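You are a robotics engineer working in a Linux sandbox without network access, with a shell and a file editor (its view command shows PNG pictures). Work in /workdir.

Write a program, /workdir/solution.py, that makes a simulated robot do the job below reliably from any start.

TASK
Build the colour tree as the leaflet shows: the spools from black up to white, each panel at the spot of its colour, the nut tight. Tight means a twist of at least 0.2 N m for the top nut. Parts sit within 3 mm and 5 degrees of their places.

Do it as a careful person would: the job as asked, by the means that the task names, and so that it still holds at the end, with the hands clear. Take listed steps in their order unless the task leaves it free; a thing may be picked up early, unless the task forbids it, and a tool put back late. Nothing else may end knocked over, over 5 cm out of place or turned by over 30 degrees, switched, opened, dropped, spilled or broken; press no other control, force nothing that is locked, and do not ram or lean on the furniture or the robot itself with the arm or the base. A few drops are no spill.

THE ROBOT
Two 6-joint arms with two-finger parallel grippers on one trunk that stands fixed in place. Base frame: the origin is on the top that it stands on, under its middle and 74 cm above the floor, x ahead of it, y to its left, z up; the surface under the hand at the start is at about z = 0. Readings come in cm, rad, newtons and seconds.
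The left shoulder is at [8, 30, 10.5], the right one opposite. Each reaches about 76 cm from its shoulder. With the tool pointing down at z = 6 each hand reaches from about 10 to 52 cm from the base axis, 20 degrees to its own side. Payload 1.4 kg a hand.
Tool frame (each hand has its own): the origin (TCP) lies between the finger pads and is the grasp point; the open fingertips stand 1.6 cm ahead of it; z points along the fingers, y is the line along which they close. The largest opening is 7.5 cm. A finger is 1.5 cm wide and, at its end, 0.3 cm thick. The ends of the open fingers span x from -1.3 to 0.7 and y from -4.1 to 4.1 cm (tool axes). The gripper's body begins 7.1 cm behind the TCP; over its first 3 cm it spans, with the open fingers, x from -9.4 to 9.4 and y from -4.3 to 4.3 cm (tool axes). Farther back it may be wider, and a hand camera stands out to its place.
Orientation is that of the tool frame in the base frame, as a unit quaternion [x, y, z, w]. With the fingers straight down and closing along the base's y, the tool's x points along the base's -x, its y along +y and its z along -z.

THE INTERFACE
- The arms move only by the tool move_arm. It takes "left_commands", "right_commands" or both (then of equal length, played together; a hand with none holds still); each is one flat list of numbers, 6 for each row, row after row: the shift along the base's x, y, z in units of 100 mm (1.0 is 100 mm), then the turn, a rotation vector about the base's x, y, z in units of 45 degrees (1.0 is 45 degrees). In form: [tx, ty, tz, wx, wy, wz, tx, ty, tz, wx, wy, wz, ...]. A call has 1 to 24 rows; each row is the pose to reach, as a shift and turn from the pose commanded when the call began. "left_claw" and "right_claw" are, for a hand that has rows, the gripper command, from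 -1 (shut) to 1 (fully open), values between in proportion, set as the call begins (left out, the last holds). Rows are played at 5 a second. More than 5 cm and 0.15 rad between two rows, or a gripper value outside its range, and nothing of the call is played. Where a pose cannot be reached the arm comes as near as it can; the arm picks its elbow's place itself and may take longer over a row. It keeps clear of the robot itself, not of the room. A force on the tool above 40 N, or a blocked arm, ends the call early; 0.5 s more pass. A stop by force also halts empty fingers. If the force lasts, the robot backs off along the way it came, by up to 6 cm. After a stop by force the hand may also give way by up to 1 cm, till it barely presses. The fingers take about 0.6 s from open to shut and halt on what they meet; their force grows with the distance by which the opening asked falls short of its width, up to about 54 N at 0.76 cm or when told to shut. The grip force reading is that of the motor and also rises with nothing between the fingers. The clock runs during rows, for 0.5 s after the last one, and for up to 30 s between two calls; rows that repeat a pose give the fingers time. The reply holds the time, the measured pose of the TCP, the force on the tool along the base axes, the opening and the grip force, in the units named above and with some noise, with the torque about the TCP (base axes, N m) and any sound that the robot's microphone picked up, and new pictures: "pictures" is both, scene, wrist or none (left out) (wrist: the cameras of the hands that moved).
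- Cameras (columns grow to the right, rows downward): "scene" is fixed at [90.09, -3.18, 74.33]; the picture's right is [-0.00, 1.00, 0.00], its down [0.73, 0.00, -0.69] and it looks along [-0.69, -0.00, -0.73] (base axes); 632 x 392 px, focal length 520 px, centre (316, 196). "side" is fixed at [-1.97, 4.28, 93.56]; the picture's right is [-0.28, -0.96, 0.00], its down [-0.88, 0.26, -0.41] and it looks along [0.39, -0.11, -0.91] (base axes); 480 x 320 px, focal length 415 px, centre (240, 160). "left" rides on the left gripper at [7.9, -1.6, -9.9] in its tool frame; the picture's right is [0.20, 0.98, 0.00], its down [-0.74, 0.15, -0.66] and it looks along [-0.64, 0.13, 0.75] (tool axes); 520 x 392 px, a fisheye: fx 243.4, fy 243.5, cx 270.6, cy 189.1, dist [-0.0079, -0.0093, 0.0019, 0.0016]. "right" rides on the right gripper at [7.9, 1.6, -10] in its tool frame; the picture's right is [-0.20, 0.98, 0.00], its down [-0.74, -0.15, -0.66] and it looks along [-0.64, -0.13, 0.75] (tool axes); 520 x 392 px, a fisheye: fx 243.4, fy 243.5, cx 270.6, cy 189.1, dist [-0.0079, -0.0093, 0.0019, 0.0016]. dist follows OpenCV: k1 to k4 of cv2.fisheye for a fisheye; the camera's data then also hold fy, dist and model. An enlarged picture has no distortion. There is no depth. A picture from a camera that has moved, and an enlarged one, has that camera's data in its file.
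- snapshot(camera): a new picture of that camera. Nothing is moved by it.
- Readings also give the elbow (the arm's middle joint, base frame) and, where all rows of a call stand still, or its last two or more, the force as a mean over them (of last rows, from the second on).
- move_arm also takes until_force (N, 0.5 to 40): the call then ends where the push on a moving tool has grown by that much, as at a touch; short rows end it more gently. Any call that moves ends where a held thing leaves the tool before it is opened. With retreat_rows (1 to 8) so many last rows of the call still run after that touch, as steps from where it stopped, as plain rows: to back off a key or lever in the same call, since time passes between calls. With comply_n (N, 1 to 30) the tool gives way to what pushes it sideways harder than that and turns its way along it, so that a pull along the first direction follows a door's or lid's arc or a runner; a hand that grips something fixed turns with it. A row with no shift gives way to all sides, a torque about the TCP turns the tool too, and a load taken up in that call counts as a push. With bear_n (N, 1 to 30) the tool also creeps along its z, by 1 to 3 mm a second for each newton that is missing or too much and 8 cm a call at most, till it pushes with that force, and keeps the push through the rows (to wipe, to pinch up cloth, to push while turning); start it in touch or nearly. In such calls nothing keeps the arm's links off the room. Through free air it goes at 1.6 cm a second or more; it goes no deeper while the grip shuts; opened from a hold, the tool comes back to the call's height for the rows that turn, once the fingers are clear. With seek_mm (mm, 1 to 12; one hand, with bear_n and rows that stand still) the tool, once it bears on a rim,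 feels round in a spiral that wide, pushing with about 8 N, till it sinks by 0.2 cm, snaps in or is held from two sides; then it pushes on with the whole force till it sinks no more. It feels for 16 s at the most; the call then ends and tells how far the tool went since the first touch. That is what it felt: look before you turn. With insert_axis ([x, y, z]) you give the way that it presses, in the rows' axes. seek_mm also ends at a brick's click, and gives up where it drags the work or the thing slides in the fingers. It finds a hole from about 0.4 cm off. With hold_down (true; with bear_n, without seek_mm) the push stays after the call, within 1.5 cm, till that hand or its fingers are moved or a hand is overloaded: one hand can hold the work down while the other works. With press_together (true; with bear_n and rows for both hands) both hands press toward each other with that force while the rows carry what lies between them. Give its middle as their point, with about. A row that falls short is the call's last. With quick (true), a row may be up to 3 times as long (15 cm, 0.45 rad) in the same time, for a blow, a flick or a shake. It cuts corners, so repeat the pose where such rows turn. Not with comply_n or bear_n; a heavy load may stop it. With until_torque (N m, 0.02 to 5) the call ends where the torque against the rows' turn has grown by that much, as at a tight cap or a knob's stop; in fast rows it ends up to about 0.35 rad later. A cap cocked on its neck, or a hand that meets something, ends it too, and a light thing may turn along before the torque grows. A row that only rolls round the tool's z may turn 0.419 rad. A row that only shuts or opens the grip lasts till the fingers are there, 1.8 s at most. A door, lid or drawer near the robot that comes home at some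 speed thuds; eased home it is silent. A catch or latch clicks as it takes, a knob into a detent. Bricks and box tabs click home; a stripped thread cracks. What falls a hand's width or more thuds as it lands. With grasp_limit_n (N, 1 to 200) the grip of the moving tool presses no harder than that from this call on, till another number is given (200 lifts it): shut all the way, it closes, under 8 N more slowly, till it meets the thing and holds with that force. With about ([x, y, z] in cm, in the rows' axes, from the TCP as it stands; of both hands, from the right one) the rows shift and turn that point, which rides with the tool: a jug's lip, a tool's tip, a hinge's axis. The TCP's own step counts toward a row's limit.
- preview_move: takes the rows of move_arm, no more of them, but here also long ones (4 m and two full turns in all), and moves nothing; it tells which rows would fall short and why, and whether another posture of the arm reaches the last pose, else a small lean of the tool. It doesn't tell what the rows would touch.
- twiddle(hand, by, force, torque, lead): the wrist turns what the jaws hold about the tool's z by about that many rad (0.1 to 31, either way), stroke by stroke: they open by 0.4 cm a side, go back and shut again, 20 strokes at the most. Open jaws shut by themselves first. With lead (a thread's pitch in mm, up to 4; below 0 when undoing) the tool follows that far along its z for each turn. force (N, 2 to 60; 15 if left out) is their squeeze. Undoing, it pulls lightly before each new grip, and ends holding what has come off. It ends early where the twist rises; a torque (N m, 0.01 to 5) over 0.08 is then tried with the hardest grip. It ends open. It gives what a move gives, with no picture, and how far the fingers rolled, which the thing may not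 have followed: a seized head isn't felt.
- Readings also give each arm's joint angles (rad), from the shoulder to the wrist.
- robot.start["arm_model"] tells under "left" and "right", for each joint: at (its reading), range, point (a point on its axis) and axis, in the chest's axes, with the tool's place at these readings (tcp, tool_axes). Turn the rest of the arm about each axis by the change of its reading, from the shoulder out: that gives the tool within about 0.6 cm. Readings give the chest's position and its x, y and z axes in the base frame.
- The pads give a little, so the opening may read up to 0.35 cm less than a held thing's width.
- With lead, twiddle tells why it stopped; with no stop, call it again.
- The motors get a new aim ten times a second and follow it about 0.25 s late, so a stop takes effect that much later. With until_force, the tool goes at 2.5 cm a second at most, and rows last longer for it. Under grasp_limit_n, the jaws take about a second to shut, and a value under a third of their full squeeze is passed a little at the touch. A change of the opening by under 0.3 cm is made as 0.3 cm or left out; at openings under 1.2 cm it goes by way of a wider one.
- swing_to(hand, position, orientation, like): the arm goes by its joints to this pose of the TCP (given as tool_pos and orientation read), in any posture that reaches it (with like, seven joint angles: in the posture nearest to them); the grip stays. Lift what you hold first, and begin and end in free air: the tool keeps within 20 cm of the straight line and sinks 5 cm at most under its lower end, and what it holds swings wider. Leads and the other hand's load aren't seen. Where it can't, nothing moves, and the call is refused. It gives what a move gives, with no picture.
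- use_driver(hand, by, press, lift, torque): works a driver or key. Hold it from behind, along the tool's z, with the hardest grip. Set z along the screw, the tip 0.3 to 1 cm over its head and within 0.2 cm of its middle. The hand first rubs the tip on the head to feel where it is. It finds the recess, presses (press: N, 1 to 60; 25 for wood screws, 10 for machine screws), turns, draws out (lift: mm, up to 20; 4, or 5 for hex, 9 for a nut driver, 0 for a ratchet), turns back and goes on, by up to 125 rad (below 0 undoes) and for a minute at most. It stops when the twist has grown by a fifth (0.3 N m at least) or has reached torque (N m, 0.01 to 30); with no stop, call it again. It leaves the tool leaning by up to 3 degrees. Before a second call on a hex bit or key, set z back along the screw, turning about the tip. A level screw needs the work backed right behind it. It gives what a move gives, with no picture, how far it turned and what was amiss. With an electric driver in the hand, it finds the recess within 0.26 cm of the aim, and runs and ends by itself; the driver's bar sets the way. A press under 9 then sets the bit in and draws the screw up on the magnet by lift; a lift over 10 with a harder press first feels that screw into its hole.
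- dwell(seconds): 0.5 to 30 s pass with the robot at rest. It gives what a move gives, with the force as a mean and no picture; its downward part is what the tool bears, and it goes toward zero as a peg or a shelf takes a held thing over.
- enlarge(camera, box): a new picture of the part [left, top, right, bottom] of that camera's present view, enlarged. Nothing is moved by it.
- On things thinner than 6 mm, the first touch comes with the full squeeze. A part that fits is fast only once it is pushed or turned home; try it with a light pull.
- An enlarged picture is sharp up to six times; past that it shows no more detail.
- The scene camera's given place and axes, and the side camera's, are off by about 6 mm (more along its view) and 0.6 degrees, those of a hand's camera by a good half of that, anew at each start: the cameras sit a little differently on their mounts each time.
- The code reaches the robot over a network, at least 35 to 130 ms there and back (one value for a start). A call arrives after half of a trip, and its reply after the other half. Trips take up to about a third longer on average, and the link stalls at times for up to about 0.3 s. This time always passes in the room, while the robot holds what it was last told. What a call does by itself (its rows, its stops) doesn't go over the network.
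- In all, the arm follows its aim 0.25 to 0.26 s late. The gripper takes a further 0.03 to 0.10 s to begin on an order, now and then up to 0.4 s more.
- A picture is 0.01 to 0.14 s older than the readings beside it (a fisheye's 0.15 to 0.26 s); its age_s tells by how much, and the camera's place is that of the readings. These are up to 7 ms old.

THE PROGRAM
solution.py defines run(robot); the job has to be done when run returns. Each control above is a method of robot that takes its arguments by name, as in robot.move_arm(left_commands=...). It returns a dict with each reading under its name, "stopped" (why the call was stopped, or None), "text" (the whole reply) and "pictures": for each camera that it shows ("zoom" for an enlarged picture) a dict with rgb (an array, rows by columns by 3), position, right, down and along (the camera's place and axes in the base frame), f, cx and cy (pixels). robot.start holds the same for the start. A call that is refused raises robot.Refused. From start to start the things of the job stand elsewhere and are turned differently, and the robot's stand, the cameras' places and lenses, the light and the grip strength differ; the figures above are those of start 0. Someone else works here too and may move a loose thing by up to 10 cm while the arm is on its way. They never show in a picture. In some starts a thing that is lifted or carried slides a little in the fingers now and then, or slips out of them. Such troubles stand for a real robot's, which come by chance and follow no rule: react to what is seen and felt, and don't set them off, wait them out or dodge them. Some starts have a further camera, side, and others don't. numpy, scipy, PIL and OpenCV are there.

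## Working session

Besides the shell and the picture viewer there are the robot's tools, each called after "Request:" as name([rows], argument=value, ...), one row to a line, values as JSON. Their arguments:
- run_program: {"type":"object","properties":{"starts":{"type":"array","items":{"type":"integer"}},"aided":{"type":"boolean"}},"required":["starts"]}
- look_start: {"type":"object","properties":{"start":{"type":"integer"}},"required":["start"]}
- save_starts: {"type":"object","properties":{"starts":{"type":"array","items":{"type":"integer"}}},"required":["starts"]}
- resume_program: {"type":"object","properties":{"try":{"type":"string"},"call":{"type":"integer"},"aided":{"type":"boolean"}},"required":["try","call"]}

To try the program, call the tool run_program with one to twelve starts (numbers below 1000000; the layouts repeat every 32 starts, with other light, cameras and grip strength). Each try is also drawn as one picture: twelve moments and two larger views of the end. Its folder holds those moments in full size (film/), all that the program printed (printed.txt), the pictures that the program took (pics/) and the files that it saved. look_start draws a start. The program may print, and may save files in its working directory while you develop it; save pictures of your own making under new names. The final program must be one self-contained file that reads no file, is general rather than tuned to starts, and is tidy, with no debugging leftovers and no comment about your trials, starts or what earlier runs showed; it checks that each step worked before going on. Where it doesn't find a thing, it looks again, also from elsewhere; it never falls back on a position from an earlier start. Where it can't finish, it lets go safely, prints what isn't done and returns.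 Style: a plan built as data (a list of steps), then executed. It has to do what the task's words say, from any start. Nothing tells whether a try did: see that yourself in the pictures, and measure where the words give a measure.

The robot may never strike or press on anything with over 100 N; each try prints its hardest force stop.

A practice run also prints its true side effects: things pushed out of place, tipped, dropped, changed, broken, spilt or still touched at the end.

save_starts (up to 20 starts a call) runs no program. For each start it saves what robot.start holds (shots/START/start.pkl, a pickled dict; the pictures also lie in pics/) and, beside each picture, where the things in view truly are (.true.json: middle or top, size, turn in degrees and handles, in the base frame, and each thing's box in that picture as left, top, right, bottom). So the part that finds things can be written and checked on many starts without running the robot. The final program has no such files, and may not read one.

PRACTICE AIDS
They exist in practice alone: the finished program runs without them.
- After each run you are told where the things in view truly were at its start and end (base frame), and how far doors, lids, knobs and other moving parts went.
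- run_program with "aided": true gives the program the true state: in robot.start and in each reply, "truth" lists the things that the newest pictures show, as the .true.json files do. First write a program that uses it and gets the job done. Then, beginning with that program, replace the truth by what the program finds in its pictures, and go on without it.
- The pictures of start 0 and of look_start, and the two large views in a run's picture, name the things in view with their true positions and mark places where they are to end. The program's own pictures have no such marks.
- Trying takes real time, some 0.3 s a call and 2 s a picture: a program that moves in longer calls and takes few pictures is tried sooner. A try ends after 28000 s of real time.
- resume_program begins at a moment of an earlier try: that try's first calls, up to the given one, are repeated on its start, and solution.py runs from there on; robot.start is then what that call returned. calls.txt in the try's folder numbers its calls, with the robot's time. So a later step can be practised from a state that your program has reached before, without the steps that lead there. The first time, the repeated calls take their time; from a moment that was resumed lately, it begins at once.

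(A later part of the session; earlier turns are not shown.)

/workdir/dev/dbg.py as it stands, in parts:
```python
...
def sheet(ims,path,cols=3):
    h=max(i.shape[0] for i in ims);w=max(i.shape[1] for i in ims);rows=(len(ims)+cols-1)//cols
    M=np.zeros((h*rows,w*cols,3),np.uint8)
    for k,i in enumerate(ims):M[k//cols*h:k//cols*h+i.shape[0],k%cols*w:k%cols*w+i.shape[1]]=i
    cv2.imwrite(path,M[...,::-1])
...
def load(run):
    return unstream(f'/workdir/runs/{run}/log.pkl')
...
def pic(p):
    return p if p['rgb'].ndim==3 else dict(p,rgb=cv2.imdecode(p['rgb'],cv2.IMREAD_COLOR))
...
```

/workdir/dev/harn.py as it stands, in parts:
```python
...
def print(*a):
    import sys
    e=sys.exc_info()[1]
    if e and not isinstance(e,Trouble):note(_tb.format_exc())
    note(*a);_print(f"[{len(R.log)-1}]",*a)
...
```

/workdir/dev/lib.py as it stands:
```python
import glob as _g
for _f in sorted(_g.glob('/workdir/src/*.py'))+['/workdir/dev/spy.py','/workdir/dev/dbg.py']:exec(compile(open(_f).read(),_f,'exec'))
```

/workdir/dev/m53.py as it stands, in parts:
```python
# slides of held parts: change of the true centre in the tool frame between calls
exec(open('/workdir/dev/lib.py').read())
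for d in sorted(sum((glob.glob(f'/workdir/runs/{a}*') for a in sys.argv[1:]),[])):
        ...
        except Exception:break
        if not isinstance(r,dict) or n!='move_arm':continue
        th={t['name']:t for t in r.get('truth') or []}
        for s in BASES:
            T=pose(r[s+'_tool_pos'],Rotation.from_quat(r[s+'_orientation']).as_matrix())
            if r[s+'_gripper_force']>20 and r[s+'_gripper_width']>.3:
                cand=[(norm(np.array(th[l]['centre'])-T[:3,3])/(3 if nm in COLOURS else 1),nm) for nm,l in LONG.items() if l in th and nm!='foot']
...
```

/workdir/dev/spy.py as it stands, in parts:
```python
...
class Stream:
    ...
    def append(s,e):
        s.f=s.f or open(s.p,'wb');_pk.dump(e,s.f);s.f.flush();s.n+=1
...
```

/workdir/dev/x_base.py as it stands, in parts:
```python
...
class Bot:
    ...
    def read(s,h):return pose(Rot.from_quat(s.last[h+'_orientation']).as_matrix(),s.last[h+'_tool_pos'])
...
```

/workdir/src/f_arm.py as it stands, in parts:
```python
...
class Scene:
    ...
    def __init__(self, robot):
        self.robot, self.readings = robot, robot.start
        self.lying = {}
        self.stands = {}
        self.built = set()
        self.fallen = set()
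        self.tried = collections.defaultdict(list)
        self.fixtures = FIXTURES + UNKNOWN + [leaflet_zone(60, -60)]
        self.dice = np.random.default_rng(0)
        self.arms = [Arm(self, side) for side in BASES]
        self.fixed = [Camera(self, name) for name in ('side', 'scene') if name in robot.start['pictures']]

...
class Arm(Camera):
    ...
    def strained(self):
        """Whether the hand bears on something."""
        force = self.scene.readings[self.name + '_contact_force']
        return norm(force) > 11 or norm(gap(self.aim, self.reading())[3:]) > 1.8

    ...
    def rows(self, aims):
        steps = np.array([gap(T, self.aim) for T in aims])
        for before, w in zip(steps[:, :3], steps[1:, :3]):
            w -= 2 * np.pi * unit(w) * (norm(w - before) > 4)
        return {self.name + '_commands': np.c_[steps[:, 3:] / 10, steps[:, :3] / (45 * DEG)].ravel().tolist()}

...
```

View /workdir/runs/039_start175/film.png

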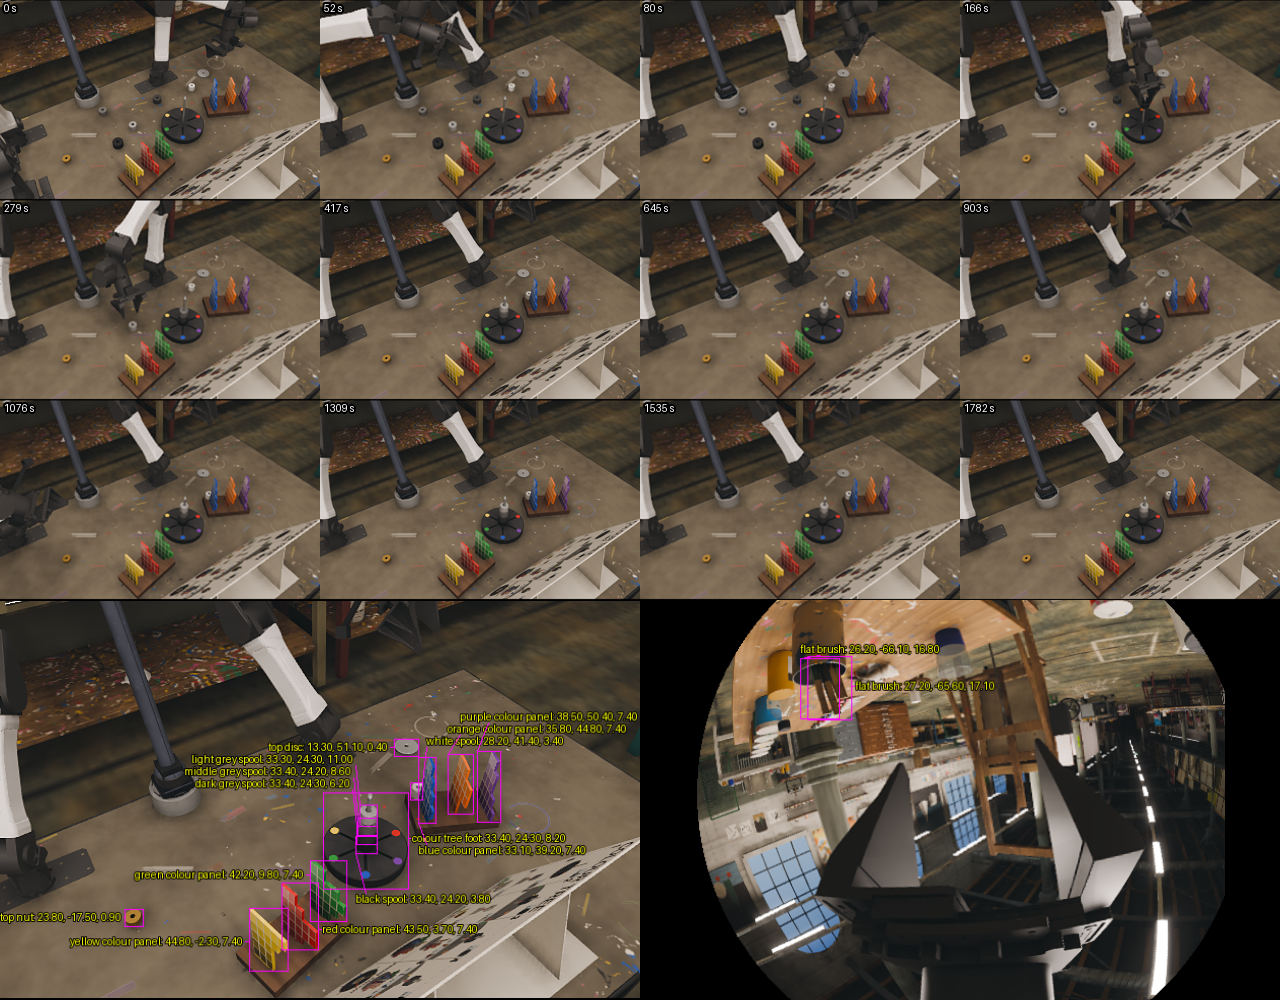

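View /workdir/runs/039_start167/film.png

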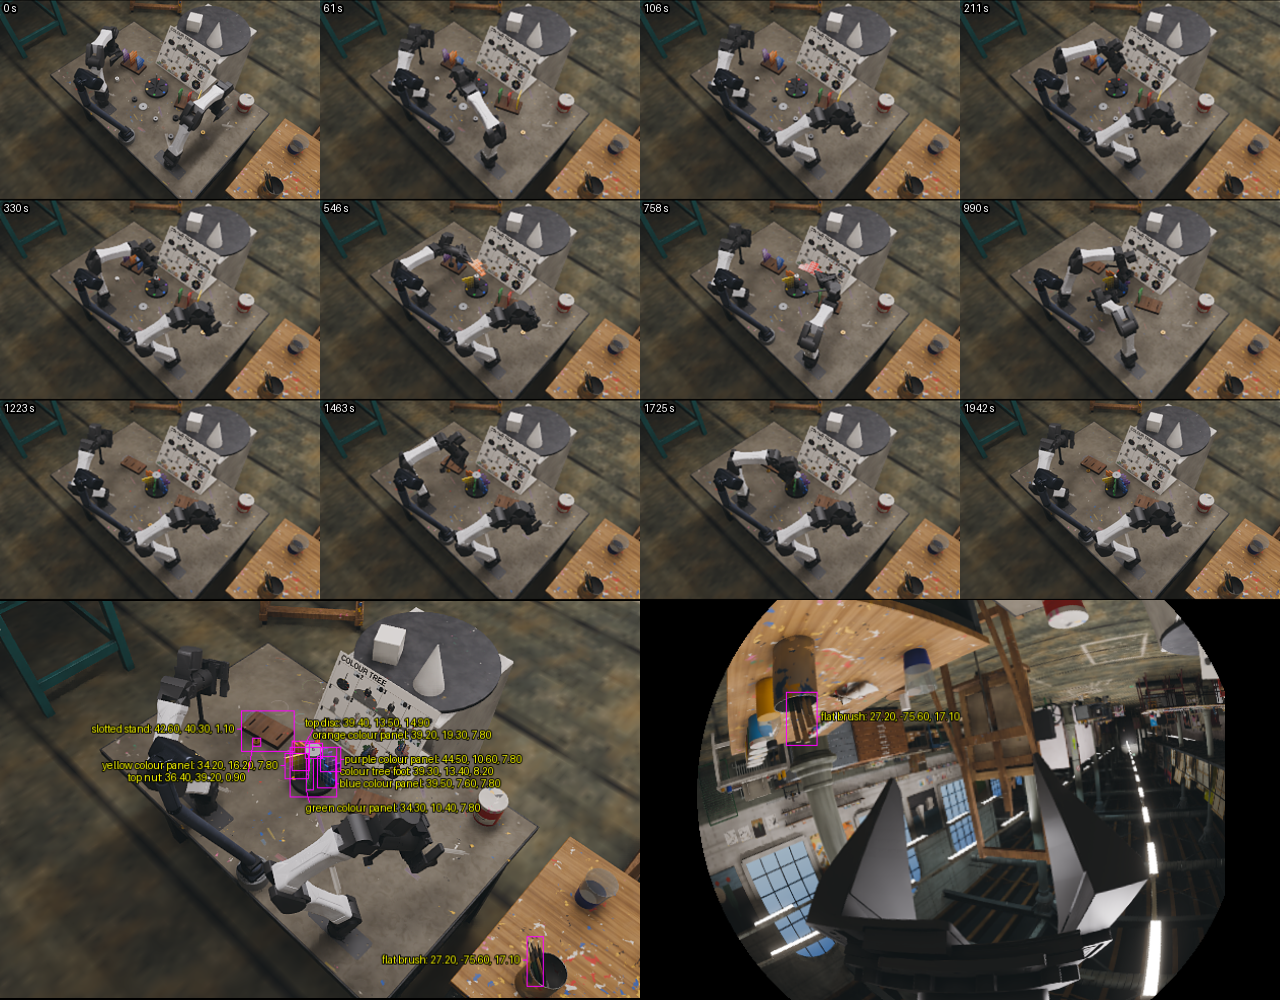

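```bash
cd /workdir && sed -n 160,190p runs/039_start167/notes.txt | cut -c1-220; sed -n 30,36p runs/039_start175/notes.txt| cut -c1-220; sed -n 184,206p runs/039_start163/notes.txt| cut -c1-220
```

```text
[976]   tap lag -0.17 Fz 1 [-0.04 -0.05 -0.76]
[984]  sits disc True 0.57/953 0.77/1068 0.74/342 0.73/130 [ 0.   -0.03  0.02] [ 0.  -0.1  0. ]
[984] > screw the nut on tight
[990]  loc r 0.62/170 [-0.2  0.1 -0.1] err[ 0.15  0.38 -0.12] tilt 0.1/0
[996]  loc r 0.59/156 [ 0.1  0.1 -0. ] err[ 0.17  0.42 -0.04] tilt 1.0/0
[1008]  loc l 0.70/174 [-0.1  0.2 -0.1] err[ 0.07  0.49 -0.11] tilt 0.3/0
[1015]  loc l 0.65/166 [0.  0.1 0.1] err[0.16 0.47 0.03] tilt 0.4/0
[1016] Trouble with "screw the nut on tight": the left arm was stopped in row 5 (left hand): the held thing left the tool; the commanded pose is now the measured one
[1016] regain
[1098] survey foot [0.1 0.5] 0.3 nut 0.2 base [[0.0, -0.0], [-0.3, 0.2]] t 1345
[1103]  loc r 0.75/212 [-0.2 -0.1 -0. ] err[ 0.05  0.36 -0.07] tilt 179.8/180
[1110]  loc r 0.58/156 [-0.1  0.1  0.1] err[0.08 0.42 0.03] tilt 177.8/180
[1121]  loc l 0.59/160 [ 0.3  0.  -0.2] err[ 0.16  0.37 -0.07] tilt 89.9/90
[1127]  loc l 0.53/154 [ 0.2 -0.2 -0. ] err[0.36 0.12 0.06] tilt 90.2/90
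[1129] Trouble with "screw the nut on tight": the left arm was stopped in row 15 (left hand): the held thing left the tool; the commanded pose is now the measured one
[1129] regain
[1212] survey foot [0.1 0.5] 0.3 nut 0.6 base [[0.0, 0.0], [-0.2, 0.2]] t 1540
[1212] Trouble with "screw the nut on tight": no hand can reach it
[1212] regain
[1292] survey foot [0.1 0.5] 0.3 nut 0.6 base [[0.0, 0.0], [-0.3, 0.3]] t 1667
[1297]  loc l 0.75/208 [-0.1 -0.4  0.2] err[0.28 0.5  0.13] tilt 179.8/180
[1300] Trouble with "screw the nut on tight": something is in the way of the left hand
[1300] regain
[1383] survey foot [0.1 0.5] 0.3 nut 0.6 base [[-0.0, -0.0], [-0.3, 0.3]] t 1812
[1383] Trouble with "screw the nut on tight": no hand can reach it
[1383] regain
[1464] survey foot [0.1 0.5] 0.3 nut 0.6 base [[-0.0, -0.0], [-0.3, 0.3]] t 1942
[1464] Trouble with "screw the nut on tight": no hand can reach it
[1464] Not done: screw the nut on tight; see that the red panel still stands upright; see that the orange panel still stands upright; see that the yellow panel still stands upright; see that the green panel still stands 
[1464] cpu 482
[255]   tap lag -0.05 Fz 2 [-0.04 -0.04 -0.66]
[265]  sits light grey True 0.76/684 0.89/497 0.67/255 0.74/178 [-0.    0.04 -0.02] [-0.2 -0.1 -0. ]
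[265] > put the white spool on the rod
[270]  loc l 0.64/166 [-0.2 -0.1 -0. ] err[-0.13  0.13 -0.01] tilt 0.1/0
[277]  loc l 0.62/162 [-0.  -0.1  0. ] err[ 0.05  0.2  -0.04] tilt 0.1/0
[278] Trouble with "put the white spool on the rod": the left arm was stopped in row 7 (left hand): the held thing left the tool; the commanded pose is now the measured one
[278] regain
[1350]   w 0.62/1091 2 [ 0.08 -0.1  16.61] [1.] Fz 0
[1353]   tap lag 0.03 Fz 0 [-0.07  0.05 -0.65]
[1361]  sits disc True 0.57/981 0.71/1021 0.71/306 0.78/246 [-0.04  0.01 -0.02] [-0.2 -0.   0. ]
[1361] > screw the nut on tight
[1367]  loc l 0.72/174 [ 0.2  0.8 -0. ] err[-0.1  -0.35 -0.07] tilt 0.2/0
[1374] Trouble with "screw the nut on tight": the left arm was stopped in row 7 (left hand): the held thing left the tool; the commanded pose is now the measured one
[1374] regain
[1456] survey foot [-0.1 -0.4] -0.3 nut 0.6 base [[1.0, -0.2], [0.6, 0.1]] t 1728
[1462]  loc l 0.48/236 [-0.1  0.3 -0.1] err[ 0.23  0.15 -0.01] tilt 90.0/90
[1469] locate failed nut 0.37/228
[1481] locate failed nut 0.40/196
[1481] Trouble with "screw the nut on tight": it is not where it was
[1481] regain
[1562] survey foot [-0.1 -0.4] -0.3 nut 0.2 base [[1.0, -0.2], [0.6, 0.1]] t 1894
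[1567]  loc l 0.60/160 [ 0.   0.1 -0. ] err[-0.01 -0.21  0.06] tilt 90.0/90
[1573]  loc l 0.51/148 [ 0.4 -0.3 -0.1] err[ 0.38 -0.51  0.05] tilt 88.0/90
[1583]  loc l 0.71/174 [ 0.3 -0.2  0.2] err[ 0.02 -0.16  0.14] tilt 0.1/0
[1590]  loc l 0.67/166 [-0.1  0.  -0. ] err[-0.02 -0.15  0.19] tilt 0.4/0
[1599]   w 0.61/283 2 [ 0.21 -0.14 17.98] [0.5] Fz -2
[1609]   w 0.62/328 2 [ 0.12 -0.13 16.61] [1.] Fz 2
[1618]   w 0.63/328 2 [ 0.04  0.   16.72] [1.] Fz 1
[1620]   tap lag 0.32 Fz 7 [-0.01 -0.01 -0.19]
[1627]   w 0.65/332 2 [ 0.    0.01 16.16] [0.4] Fz 7
```

```bash
cd /workdir && export OMP_NUM_THREADS=1 OPENBLAS_NUM_THREADS=1 && cat > /tmp/a.py <<'E'
exec(open('/workdir/dev/lib.py').read())
ims=[]
for run,a,b,s in (('039_start167',1008,1018,'left'),('039_start167',1121,1131,'left'),('039_start163',1367,1376,'left'),('039_start175',270,280,'left')):
    log=load(run);print(run);last=None
    for i in range(a,b):
        n,k,r=log[i]
        if n=='move_arm' and s+'_commands' in k:
            R=Rotation.from_quat(r[s+'_orientation']).as_matrix()
            print(' ',i,len(k[s+'_commands'])//6,{x:y for x,y in k.items() if 'comm' not in x},r['time'],r[s+'_tool_pos'],'lean',round(np.degrees(np.arccos(-R[2,2]))),'w',r[s+'_gripper_width'],'f',r[s+'_gripper_force'],r[s+'_contact_force'],r.get('text','')[-200:].replace('\n',' ') if r['stopped'] else '')
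        if n=='enlarge' and k['camera']==s and i<b-2:last=pic(r['pictures']['zoom'])['rgb']
    ims.append(cv2.resize(np.uint8(255*(last/255)**.7),(480,400)))
sheet(ims,'/tmp/s.png',2)
E
python3 /tmp/a.py
```

```text
039_start167
  1009 5 {} 1232.2 [17.2, -1.96, 5.14] lean 46 w 4.89 f 0.0 [-0.8, -0.7, 1.1] 
  1010 5 {} 1233.8 [15.71, -3.76, 3.16] lean 47 w 4.89 f 0.0 [0.1, 0.8, 1.3] 
  1011 2 {} 1234.8 [15.8, -3.52, 2.96] lean 47 w 4.89 f 0.0 [-0.6, 0.2, 0.7] 
  1012 2 {'left_claw': -1.0, 'grasp_limit_n': 35} 1236.6 [15.85, -3.49, 2.84] lean 47 w 2.7 f 30.9 [-1.1, 0.3, 0.5] 
  1013 7 {} 1238.5 [16.09, -3.54, 5.99] lean 47 w 2.7 f 30.9 [-0.7, -0.6, -1.9] 
  1016 24 {} 1240.7 [21.53, -1.34, 8.69] lean 37 w 0.0 f 40.2 [-0.6, 0.8, 0.1] st position: [-0.02, -0.0, 10.49] chest axes: [[1.0, 0.0, 0.0], [0.0, 1.0, 0.0], [0.0, 0.0, 1.0]] stopped in row 5 (left hand): the held thing left the tool; the commanded pose is now the measured one
039_start167
  1122 5 {} 1416.4 [29.68, -17.66, 4.48] lean 46 w 4.99 f 0.2 [0.6, 0.0, 2.0] 
  1123 5 {} 1418.1 [30.82, -19.5, 2.16] lean 46 w 4.99 f 0.2 [-2.2, 2.9, 0.6] 
  1124 2 {'left_claw': -1.0, 'grasp_limit_n': 35} 1420.1 [30.88, -19.59, 2.25] lean 46 w 2.55 f 30.3 [-0.1, 0.2, 1.6] 
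  1125 7 {} 1422.1 [31.02, -19.77, 5.34] lean 46 w 2.55 f 30.4 [0.8, -0.4, -3.0] 
  1128 24 {} 1428.8 [44.62, 17.51, 26.68] lean 49 w 2.55 f 30.4 [2.6, -1.6, 0.2] 
  1129 17 {} 1432.3 [26.17, 38.94, 6.15] lean 30 w 0.0 f 0.1 [-0.7, 0.1, 0.6] [-0.02, -0.0, 10.49] chest axes: [[1.0, 0.0, 0.0], [0.0, 1.0, 0.0], [0.0, 0.0, 1.0]] heard: thud stopped in row 15 (left hand): the held thing left the tool; the commanded pose is now the measured one
039_start163
  1368 5 {} 1608.5 [14.31, -13.55, 5.41] lean 44 w 5.14 f 0.1 [-0.4, -0.5, 0.5] 
  1369 5 {} 1610.1 [13.03, -15.17, 2.99] lean 45 w 5.14 f 0.1 [-0.4, 1.1, 0.4] 
  1370 2 {} 1611.1 [13.19, -15.23, 2.9] lean 44 w 5.14 f 0.1 [0.1, 1.3, -0.2] 
  1371 2 {} 1612.1 [13.31, -15.47, 3.21] lean 44 w 5.14 f 0.1 [0.2, 1.8, -0.9] 
  1372 2 {} 1613.1 [13.2, -15.26, 2.99] lean 44 w 5.14 f 0.1 [0.9, -1.4, 0.8] 
  1373 2 {'left_claw': -1.0, 'grasp_limit_n': 35} 1615.1 [13.19, -15.27, 2.97] lean 44 w 2.54 f 30.6 [0.5, 0.6, 0.3] 
  1374 7 {} 1617.1 [13.3, -15.37, 6.48] lean 44 w 0.0 f 0.0 [0.6, -2.5, -0.3] st position: [-0.01, -0.01, 10.5] chest axes: [[1.0, 0.0, 0.0], [0.0, 1.0, 0.0], [0.0, 0.0, 1.0]] stopped in row 7 (left hand): the held thing left the tool; the commanded pose is now the measured one
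039_start175
  271 4 {} 326.9 [18.48, 37.86, 4.76] lean 30 w 4.94 f 0.1 [0.8, 0.0, 1.6] 
  272 2 {} 327.9 [18.78, 37.96, 4.54] lean 30 w 4.94 f 0.1 [-1.1, -0.7, 0.6] 
  273 4 {} 329.2 [18.16, 39.49, 2.21] lean 30 w 4.94 f 0.0 [0.9, -0.9, 0.3] 
  274 2 {'left_claw': -1.0, 'grasp_limit_n': 35} 331.0 [18.22, 39.47, 2.18] lean 30 w 2.68 f 32.4 [1.8, -1.2, 2.8] 
  275 7 {} 333.0 [18.49, 39.61, 5.54] lean 30 w 2.68 f 32.0 [-0.8, 0.1, -2.0] 
  278 24 {} 335.4 [26.26, 35.69, 14.85] lean 30 w 0.48 f 0.0 [1.5, -0.6, -2.4] hest position: [0.0, -0.02, 10.5] chest axes: [[1.0, 0.0, 0.0], [0.0, 1.0, 0.0], [0.0, 0.0, 1.0]] stopped in row 7 (left hand): the held thing left the tool; the commanded pose is now the measured one
```

View /tmp/s.png

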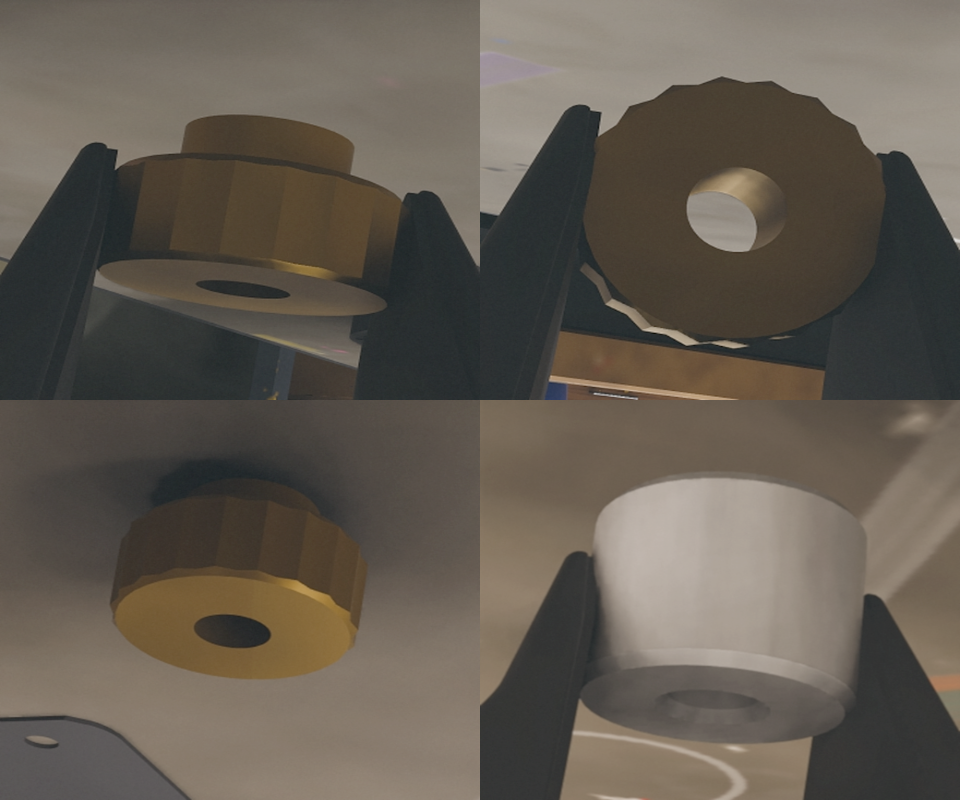

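```bash
cd /workdir && export OMP_NUM_THREADS=1 OPENBLAS_NUM_THREADS=1 && cat > dev/m54.py <<'E'
# widths of the grips on round parts, and losses
import pickle,glob,re,sys,numpy as np
from scipy.spatial.transform import Rotation
def stream(p):
    with open(p,'rb') as f:
        try:
            while 1:yield pickle.load(f)
        except (EOFError,pickle.UnpicklingError):pass
for d in sorted(sum((glob.glob(f'/workdir/runs/{r}_*') for r in sys.argv[1:]),[])):
    o=[];pend=None
    for i,(n,k,r) in enumerate(stream(d+'/log.pkl')):
        if n!='move_arm' or not isinstance(r,dict):continue
        s='left' if 'left_commands' in k else 'right'
        if k.get('grasp_limit_n')==35 and r[s+'_tool_pos'][2]<9:
            R=Rotation.from_quat(r[s+'_orientation']).as_matrix();o.append(f"{r[s+'_gripper_width']:.2f}@{np.degrees(np.arccos(-R[2,2])):.0f}")
        if r['stopped'] and 'left the tool' in r['stopped']:o.append(f"LOST(z{r[s+'_tool_pos'][2]:.0f})")
    print(d[-12:],' '.join(o),flush=True)
E
python3 dev/m54.py 034 035 037 039
```

```text
/034_start32 
/034_start34 
/034_start35 
/034_start36 
/034_start37 
/034_start38 
/034_start39 
/034_start41 
/034_start42 
/034_start43 
/035_start36 
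/035_start38 LOST(z18)
/035_start41 LOST(z29)
/035_start66 LOST(z6) LOST(z24)
/035_start70 
/035_start76 
/035_start77 
037_start100 3.57@37 3.39@35 3.15@39 2.83@43 2.69@45 5.42@37 2.69@42
037_start102 3.64@34 3.46@40 3.18@30 2.92@40 2.68@37 5.42@22 2.52@43
037_start103 3.56@40 3.41@35 3.17@39 2.90@42 2.64@27 5.32@27 2.71@9 2.71@47
037_start104 3.65@37 3.44@27 3.21@36 2.95@37 2.72@36 2.67@38
037_start105 3.57@45 3.32@32 3.17@46 2.86@39 2.65@43 5.44@45 2.54@46
037_start108 3.58@39 3.35@23 3.20@44 2.95@31 2.70@31 5.37@38 2.55@45
037_start109 3.70@40 3.33@39 3.17@40 2.88@37 2.65@40 5.36@37 2.60@44
037_start111 3.56@30 3.32@34 3.13@44 2.86@41 2.70@30
/037_start96 3.67@40 3.43@38 3.09@35 2.96@40 2.62@37 5.30@42 2.52@43
/037_start98 3.55@41 3.46@35 3.17@41 2.94@35 2.69@31 5.44@38 2.53@46
039_start161 3.57@38 3.36@35 3.19@37 2.94@43 2.70@38 5.32@42 2.70@43
039_start162 3.56@41 3.46@35 3.18@41 2.95@35 2.69@31 5.45@38 2.52@46
039_start163 3.65@34 3.43@44 3.17@39 2.93@40 2.62@22 5.38@44 2.54@44 LOST(z6) 2.54@32 2.54@44 2.52@41
039_start165 3.66@41 3.33@30 0.00@38 3.13@38 2.95@38 2.71@37 5.49@38 2.58@43
039_start167 3.56@39 3.41@35 3.17@38 2.91@42 2.63@27 5.41@33 2.70@9 2.70@47 LOST(z9) 2.63@46 2.55@46 LOST(z6)
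039_start168 3.59@27
039_start170 3.70@41 3.33@39 3.17@41 2.95@44 2.66@36 5.42@43 2.68@40
039_start171 3.67@38 3.45@32 3.13@39 2.84@32 2.65@24 5.42@37 2.52@44
039_start174 3.71@46 3.33@44 3.10@42 2.96@41 2.67@44 5.48@36 2.52@45
039_start175 3.56@30 3.32@34 3.12@44 2.94@30 2.68@30 LOST(z15)
```

```bash
cd /workdir && export OMP_NUM_THREADS=1 OPENBLAS_NUM_THREADS=1 && cat dev/ed.py && grep -n "stands\|STAND" src/*.py dev/harn.py dev/dbg.py dev/m14.py dev/dry.py && sed -n 1,351p src/d_vision.py
```

```text
def sub(p,a,b):
    p='/workdir/'+(p if '/' in p else 'src/'+p);s=open(p).read();assert s.count(a)==1,(p,a,s.count(a));open(p,'w').write(s.replace(a,b))
def app(p,b):
    open('/workdir/src/'+p,'a').write(b)
src/b_geom.py:231:STAND_FLOOR = 0.6
src/b_geom.py:232:STAND = [box((-4, -3.1, -STAND_FLOOR), (5.5, 3.1, 1.6))]
src/c_kin.py:95:# The space that the arms stay out of while they do not know what stands on the table: all but that at their feet.
src/e_find.py:87:        z, end = round(STAND_FLOOR + TAB_H + (row + 0.5) * CELL_H, 1), cells * CELL_W
src/e_find.py:159:        return [(standing_template(name), [pose(STAND_FLOOR * Z)]), *((flat_template(name, T), [T]) for T in faces)]
src/f_arm.py:19:        self.stands = {}
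src/f_arm.py:38:        return solids + [s for T in self.stands.values() for s in moved(STAND, T)]
src/f_arm.py:87:        """The camera's geometry as it stands now, without a new picture."""
src/g_grasp.py:54:    """Where the tool stands before it moves in to a hold, and after it has let go."""
src/h_skills.py:339:    """Takes hold of a panel again while it leans in its slot or stands too high, as far as a hand gets at it."""
src/i_survey.py:72:            scene.stands[colour] = scene.lying[colour]
src/j_plan.py:79:        *(Step(f'see that the {colour} panel still stands upright', plug_in, colour) for colour in COLOURS),
dev/dbg.py:69:    named=[(n,moved(SHAPE[n],T)) for n,T in sc.lying.items()]+[('stand',[s for T in sc.stands.values() for s in moved(STAND,T)]),('fix',FIXTURES),('leaf',sc.fixtures[len(FIXTURES):]),('table',[TABLE]),('other',sc.other(arm).solids())]
dev/m14.py:7:    sc.stands={c:sc.lying[c] for c in COLOURS if c in sc.lying};sc.fence();return sc

# ---------------------------------------------------------------- pictures

class View:
    """A picture with its camera. `fix` takes the camera's given pose to the believed one."""

    def __init__(self, picture, fix=np.eye(4)):
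        self.rgb = np.array(picture['rgb'], np.uint8)
        u, _, v = np.linalg.svd(np.c_[picture['right'], picture['down'], picture['along']])
        self.given = pose(picture['position'], u @ v)
        self.T = fix @ self.given
        self.f = np.array([picture['f'], picture.get('fy', picture['f'])], float)
        self.c = np.array([picture['cx'], picture['cy']]) - 0.5
        self.bend = np.r_[picture['dist'][::-1], 1] if picture.get('model') == 'fisheye' else None
        self.size = np.array(self.rgb.shape[1::-1])

    @property
    def eye(self):
        return self.T[:3, 3]

    def pixel(self, points):
        P = (np.asarray(points, float) - self.eye) @ self.T[:3, :3]
        if self.bend is None:
            return P[..., :2] / np.maximum(P[..., 2:], 1e-3) * self.f + self.c
        r = norm(P[..., :2], axis=-1, keepdims=True) + 1e-9
        a = np.arctan2(r, P[..., 2:])
        return P[..., :2] / r * a * np.polyval(self.bend, a * a) * self.f + self.c

    def ray(self, pixels):
        m = (np.asarray(pixels, float) - self.c) / self.f
        if self.bend is None:
            return unit(np.concatenate([m, np.ones_like(m[..., :1])], -1)) @ self.T[:3, :3].T
        a = d = norm(m, axis=-1, keepdims=True) + 1e-9
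        for _ in range(4):
            a = d / np.polyval(self.bend, a * a)
        return np.concatenate([m / d * np.sin(a), np.cos(a)], -1) @ self.T[:3, :3].T

    def on_level(self, pixels, z):
        d = self.ray(pixels)
        return self.eye + d * (z - self.eye[2]) / np.minimum(d[..., 2:], -1e-3)

    def holds(self, pixels, margin=2):
        inside = ((pixels > margin) & (pixels < self.size - 1 - margin)).all(-1)
        if self.bend is not None:
            inside &= norm(pixels - self.size / 2, axis=-1) < 0.485 * self.size[0]
        return inside

    def colour(self, pixels, blur=0.7):
        return sample(blurred(self, blur), pixels)


@functools.lru_cache(8)
def blurred(view, blur):
    return cv2.GaussianBlur(np.float32(view.rgb), (0, 0), blur)


def sample(image, pixels):
    uv = np.asarray(pixels, np.float32)
    got = cv2.remap(image, uv.reshape(-1, uv.shape[-2], 2), None, cv2.INTER_LINEAR, borderMode=cv2.BORDER_REPLICATE)
    return got.reshape(uv.shape[:-1] + got.shape[2:])


def brightness(rgb):
    return np.log(rgb.mean(-1) + 10)


def likeness(rgb, colour):
    """How much of the colour there is in each pixel, from 0 to 1."""
    hsv = cv2.cvtColor(np.float32(rgb).reshape(-1, 1, 3), cv2.COLOR_RGB2HSV).reshape(rgb.shape)
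    hue, width, _ = TINT[colour]
    off = np.square(((hsv[..., 0] - hue + 180) % 360 - 180) / width)
    return hsv[..., 1] * hsv[..., 2] / (hsv[..., 2] + 12) * np.exp(-0.5 * np.square(off.clip(0, 9)))


def contrast(kind, inner, outer):
    """How well two colours suit the two sides of an edge of this kind; about 1 is good."""
    if kind in COLOURS:
        tint = likeness(inner, kind) / min(0.2, 0.6 * TINT[kind][2])
        gain = tint - likeness(outer, kind) / min(0.2, 0.6 * TINT[kind][2])
        return np.maximum(gain, contrast('any', inner, outer).clip(0, 1) * tint.clip(0, 1) * (0.7 + gain).clip(0, 0.7))
    if kind == 'any':
        step = np.log(inner + 10) - np.log(outer + 10)
        return np.hypot(step.mean(-1), 2 * (step[..., 0] - step[..., 2])) / 0.2
    step = brightness(inner) - brightness(outer)
    return dict(spot=step / 0.4, light=step / 0.12, dark=-step / 0.2)[kind]


# ---------------------------------------------------------------- edge models
# An edge is (kind, points, tangents, outward directions), in the frame of its thing.

def line_edge(kind, a, b, outward, step=0.4):
    a, b = np.array(a, float), np.array(b, float)
    n = max(2, int(round(norm(b - a) / step)))
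    P = a + (b - a) * ((np.arange(n) + 0.75) / (n + 0.5))[:, None]
    return kind, P, np.tile(unit(b - a), (n, 1)), np.tile(np.array(outward, float), (n, 1))


def ring_edge(kind, centre, radius, n, keep=None):
    a = (np.arange(n) + 0.5) * 2 * np.pi / n
    out = np.c_[np.cos(a), np.sin(a), np.zeros(n)]
    P = np.array(centre, float) + radius * out
    use = np.ones(n, bool) if keep is None else keep(P, out)
    return kind, P[use], np.cross(Z, out)[use], out[use]


def flank_edges(eye, radius, z0, z1, step=0.3):
    """The two outlines of an upright cylinder round the z axis."""
    half = np.arccos(min(1, radius / norm(eye[:2])))
    outs = [rz(heading(eye) + side * half) @ X for side in (-1, 1)]
    return [line_edge('any', o * radius + z0 * Z, o * radius + z1 * Z, o, step) for o in outs]


def slot_edges(middle, R, width):
    u, v = R[:, :2].T
    along, across = u * SLOT_L / 2, v * width / 2
    return [edge for s in (-1, 1) for edge in (
        line_edge('dark', middle - along + s * across, middle + along + s * across, s * v),
        line_edge('dark', middle + s * along - across / 2, middle + s * along + across / 2, s * u))]


def foot_edges(eye, filled):
    """The foot with its spots, its open slots and its rod."""
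    edges = [ring_edge('any', FOOT_H * Z, FOOT_R - 0.08, 60, lambda P, o: ((eye - P) * o).sum(1) < -4),
             ring_edge('dark', 0.1 * Z, FOOT_R, 40, lambda P, o: ((eye - P) * o).sum(1) > 2),
             ring_edge('any', ROD_TOP * Z, 0.3, 12),
             *flank_edges(eye, ROD_R, FOOT_H + 0.3, ROD_TOP - 1.4, 0.4),
             *flank_edges(eye, ROD_R - 0.03, ROD_TOP - 1.3, ROD_TOP - 0.3, 0.2)]
    for k, colour in enumerate(COLOURS):
        R = rz(k * np.pi / 3)
        edges.append(ring_edge('spot', R @ (SPOT_AT, 0, FOOT_H + 0.02), SPOT_R, 16))
        edges += [] if colour in filled else slot_edges(R @ (SLOT_AT, 0, FOOT_H), R, SLOT_W)
    return edges


def panel_edges(colour, eye):
    """The outline of a panel as seen from eye, and the pale lines between its cells."""
    near = np.sign(eye[1]) * THICK / 2 * Y
    face_seen = abs(eye[1]) > THICK / 2
    corners = np.insert(panel_outline(colour), 1, 0, axis=1)
    sides = list(zip(corners, np.roll(corners, -1, 0)))
    normals = [np.cross(Y, unit(b - a)) for a, b in sides]
    seen = [(eye - a) @ n > 0 for (a, _), n in zip(sides, normals)]
    edges = []
    for i, ((a, b), n) in enumerate(zip(sides, normals)):
        if seen[i]:
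            edges.append(line_edge(colour, a - near, b - near, -unit(near) + n))
        if seen[i] != face_seen:
            inset = near - n * BORDER * (face_seen and min(a[2], b[2]) > 0)
            edges.append(line_edge(colour, a + inset, b + inset, unit(near) + n))
        if seen[i] != seen[i - 1]:
            edges.append(line_edge(colour, a - 0.8 * near, a + 0.8 * near, n + normals[i - 1], 0.13))
    if face_seen:
        cells, x0 = CELLS[colour], -TAB_W / 2
        for row in range(1, 5):
            a = np.array([x0, 0, TAB_H + row * CELL_H]) + near
            edges.append(line_edge('line', a + 0.2 * X, a + (min(cells[row - 1:row + 1]) * CELL_W - 0.2) * X, Z, 0.6))
        if abs(unit(eye - 7 * Z)[1]) > 0.3:
            for row, col in itertools.product(range(5), range(1, 5)):
                if col < cells[row]:
                    a = np.array([x0 + col * CELL_W, 0, TAB_H + row * CELL_H]) + near
                    edges.append(line_edge('line', a + 0.3 * Z, a + (CELL_H - 0.3) * Z, X, 0.9))
    return edges


def round_edges(name, eye):
    """The rims of a turned part that face the eye, and its flanks."""
    profile = np.array(PROFILE[name])
    normals = np.diff(profile, axis=0)[:, ::-1] * [1, -1]
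    edges = [edge for (r, z0), (r1, z1) in zip(profile, profile[1:]) if r == r1
             for edge in flank_edges(eye, r, z0, z1, min(0.3, (z1 - z0) / 4))]
    for k, (r, z) in enumerate(profile):
        def seen(P, out):
            way = unit(eye - P)
            return (np.c_[(way * out).sum(1), way[:, 2]] @ unit(normals[max(k - 1, 0):k + 1]).T > 0.03).any(1)
        edges.append(ring_edge('any', z * Z, r, int(12 * r) + 10, seen))
    return edges


def model_of(name):
    """A thing's edges as seen from an eye in its frame, with the solids that hide its own far side."""
    if name == 'empty slot':
        return lambda eye: (slot_edges(1.6 * Z, np.eye(3), 0.62), [])
    if name in COLOURS:
        return lambda eye: (panel_edges(name, eye), SHAPE[name])
    return lambda eye: (round_edges(name, eye), SHAPE[name] if name == 'nut' else [])


def tree_model(parts):
    """The foot with the parts that are on it, given by their poses in the foot's frame."""
    solids = SHAPE['foot'] + [solid for name, T in parts.items() for solid in moved(SHAPE[name], T)]
    shown = [name for name in COLOURS if name in parts] + [name for name in RADIUS if name in parts][-1:]

    def model(eye):
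        edges = foot_edges(eye, parts)
        for name in shown:
            T = parts[name]
            edges += [(kind, at(T, P), D @ T[:3, :3].T, O @ T[:3, :3].T)
                      for kind, P, D, O in model_of(name)(at(inv(T), eye))[0]]
        return edges, solids
    return model


# ---------------------------------------------------------------- fitting models to pictures

class Samples:
    """The visible edge points of a model in one view, with how a nudge moves them."""

    def __init__(self, view, model, T, blockers):
        edges, own = model(at(inv(T), view.eye))
        kinds = np.concatenate([[e[0]] * len(e[1]) for e in edges])
        P, D, O = (np.concatenate([e[k] for e in edges]) for k in (1, 2, 3))
        P, D, O = at(T, P), D @ T[:3, :3].T, O @ T[:3, :3].T
        uv = view.pixel(P)
        use = view.holds(uv, 4) & ((P - view.eye) @ view.T[:3, 2] > 1)
        use &= np.arange(len(P)) % np.ceil(0.5 / (norm(np.cross(D, unit(P - view.eye)), axis=1) + 0.05)) == 0
        use &= ~hidden(P, view.eye, moved(own, T) + list(blockers))
        P, D, O, self.uv, self.kinds = P[use], D[use], O[use], uv[use], kinds[use]
        slope = np.stack([view.pixel(P + 0.01 * e) - self.uv for e in np.eye(3)], -1) / 0.01
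        self.along = unit(np.einsum('nij,nj->ni', slope, D))
        across = self.along[:, ::-1] * [1, -1]
        scale = np.einsum('ni,nij,nj->n', across, slope, O)
        self.out = across * np.where(scale < 0, -1, 1)[:, None]
        self.half_line = (across * (scale * BORDER * (self.kinds == 'line'))[:, None])[:, None]
        self.J2 = np.concatenate([np.cross((P - T[:3, 3])[:, None], slope), slope], -1)
        self.J = np.einsum('ni,nij->nj', self.out, self.J2)
        self.view = view

    def response(self, uv, width, blur=0.7):
        """How well the picture suits each edge if it lay at uv (points, trials, 2)."""
        step = self.out[:, None] * width + self.half_line
        inner, outer = self.view.colour(uv - step, blur), self.view.colour(uv + step, blur)
        got = np.zeros(uv.shape[:2], np.float32)
        for kind in set(self.kinds):
            k = self.kinds == kind
            if kind == 'line':
                middle = self.view.colour(uv[k], blur)
                got[k] = (np.log(middle.min(-1) + 10) - np.log(np.maximum(inner[k], outer[k]).min(-1) + 10)) / 0.15
            else:
                got[k] = contrast(kind, inner[k], outer[k])
        return got.clip(0, 1)

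    def candidates(self, reach, count=3):
        """The best few edges along each point's normal: offsets in pixels, and weights."""
        s = np.arange(-reach - 1, reach + 1.1, 0.5)
        uv = self.uv[:, None] + self.out[:, None] * s[:, None]
        rgb, across = (sum(self.view.colour(middle + self.along[:, None] * k) for k in (-1.2, 0, 1.2)) / 3
                       for middle in (uv + self.half_line, uv - self.half_line))
        slope = norm(np.roll(rgb, -1, 1) - np.roll(rgb, 1, 1), axis=-1)
        slope = np.where((self.kinds == 'line')[:, None], np.minimum(rgb, across).min(-1), slope)
        a, b, c = slope[:, 1:-3], slope[:, 2:-2], slope[:, 3:-1]
        near_best = cv2.dilate(slope, np.ones((1, 9), np.uint8))[:, 2:-2]
        uv = uv[:, 2:-2]
        weight = self.response(uv, 2.0) * ((b >= a) & (b > c)) * self.view.holds(uv) * (b / (near_best + 1e-6)) ** 2
        offset = s[2:-2] + 0.25 * (a - c) / np.minimum(a - 2 * b + c, -1e-6)
        best = np.argsort(-weight * (1 - 0.2 * np.abs(s[2:-2]) / reach), 1)[:, :count]
        return np.take_along_axis(offset, best, 1), np.take_along_axis(weight, best, 1)


class Fit:
    """A pose found in pictures: `support` is the share of its visible edges that were met."""

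    def __init__(self, T, cov, met=0.0, count=0, score=-np.inf):
        self.T, self.cov, self.count, self.score = T, cov, count, score
        self.support = met / max(count, 1)
        self.good = self.support > 0.4 and count > 25


def rough_poses(view, model, T, cov, blockers, count):
    """Slides the model over the picture and returns the poses at its best few places."""
    s = Samples(view, model, T, blockers)
    if len(s.uv) < 8:
        return []
    J = s.J2.mean(0)
    spread = J @ cov @ J.T
    reach = np.minimum(3 * np.sqrt(np.diag(spread)), 160)
    if reach.max() < 5:
        return []
    step = max(1.5, np.sqrt(reach.prod()) / 24)
    grid = np.stack(np.meshgrid(*[np.arange(-r, r + step, step) for r in reach]), -1)
    nudges = grid.reshape(-1, 2) @ (cov @ J.T @ np.linalg.inv(spread)).T
    uv = s.uv[:, None] + np.einsum('nij,kj->nki', s.J2, nudges)
    score = (s.response(uv, max(2.0, step), round(0.5 * step, 1)) * view.holds(uv)).sum(0).reshape(grid.shape[:2])
    peaks = np.flatnonzero(score >= cv2.dilate(score, np.ones((5, 5), np.uint8)))
    return [nudged(T, nudges[k]) for k in peaks[np.argsort(-score.ravel()[peaks])][:count]]


def polish(views, model, T, prior, cov, blockers, reaches):
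    """Pulls the model onto the edges near it, from many slightly different beginnings."""
    info = np.linalg.inv(cov)
    rng = np.random.default_rng(0)
    for reach in reaches:
        found = [s for s in (Samples(v, model, T, blockers) for v in views) if len(s.uv)]
        if sum(len(s.uv) for s in found) < 8:
            return Fit(prior, cov)
        J = np.concatenate([s.J for s in found])
        offset, weight = map(np.concatenate, zip(*[s.candidates(reach) for s in found]))
        home = gap(prior, T)
        wide = np.linalg.cholesky(np.linalg.inv(info + J.T @ J / len(J) * (5 / reach) ** 2))
        d = rng.standard_normal((24 if reach > 4 else 1, 6)) @ wide.T
        d[0] = 0
        for sigma in np.geomspace(max(1.0, reach / 3), 0.7, 8):
            miss = offset - (d @ J.T)[..., None]
            w = weight * np.exp(-0.5 * (miss / sigma) ** 2)
            w = w / (w.sum(-1, keepdims=True) + 0.3) * 0.3 / sigma ** 2
            H = (J.T * w.sum(-1)[:, None]) @ J + info
            d = np.linalg.solve(H, ((w * offset).sum(-1) @ J + info @ home)[..., None])[..., 0]
        met = (weight * np.exp(-0.5 * (offset - (d @ J.T)[..., None]) ** 2)).max(-1).sum(-1)
        score = met - np.einsum('ki,ij,kj->k', d - home, info, d - home)
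        k = score.argmax()
        T = nudged(T, d[k])
    return Fit(T, np.linalg.inv(H[k]), met[k], len(J), score[k])


def fit(views, model, prior, cov, blockers=(), tries=3):
    """The pose near `prior` at which a model suits the views best. The widest view comes first."""
    yaw = np.sqrt(cov[2, 2])
    guesses = [nudged(prior, k * cov[2] / yaw) for k in ((0, -1, 1, -2, 2) if yaw > 5 * DEG else (0,))]
    starts = [T for guess in guesses for T in [guess, *rough_poses(views[0], model, guess, cov, blockers, tries)]]
    best = max((polish(views[:1], model, T, prior, cov, blockers, (9, 4)) for T in starts), key=lambda f: f.score)
    return polish(views, model, best.T, prior, cov, blockers, (8, 4, 3) if len(views) > 1 else (3,))


def learned(cov, slopes, prior, found, nudge):
    """What a fit, begun with the doubt `prior`, tells of unknowns that nudge its thing by `slopes`."""
    gain = cov @ slopes.T @ np.linalg.inv(prior)
    return gain @ nudge, cov - gain @ (prior - found.cov) @ gain.T


def refine(views, model, T, cov, blur, blockers, tries=3):
    """Betters a pose T and its doubt by views whose own errors blur it. Also gives the fit."""
    found = fit(views, model, T, cov + blur, blockers, tries)
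    if found.good:
        step, cov = learned(cov, np.eye(6), cov + blur, found, gap(found.T, T))
        T = nudged(T, step)
    return T, cov, found


def agree(sightings, model, T, cov, blockers):
    """Betters a pose by several cameras' (views, blur), beginning with the one that sees most of it.
    If one of them then disagrees, the others get to begin. Gives a Fit with the support of them all."""
    sightings = sorted(sightings, key=lambda s: -sum(len(Samples(view, model, T, blockers).uv) for view in s[0]))
    results = [Fit(T, cov)]
    for first in range(len(sightings)):
        best, fits = (T, cov), []
        for views, blur in sightings[first:] + sightings[:first]:
            *best, found = refine(views, model, *best, blur, blockers)
            fits.append(found)
        results.append(Fit(*best, sum(f.support * f.count for f in fits), sum(f.count for f in fits)))
        if all(f.good or f.count < 80 for f in fits):
            break
    return max(results, key=lambda f: f.support * f.count)
```

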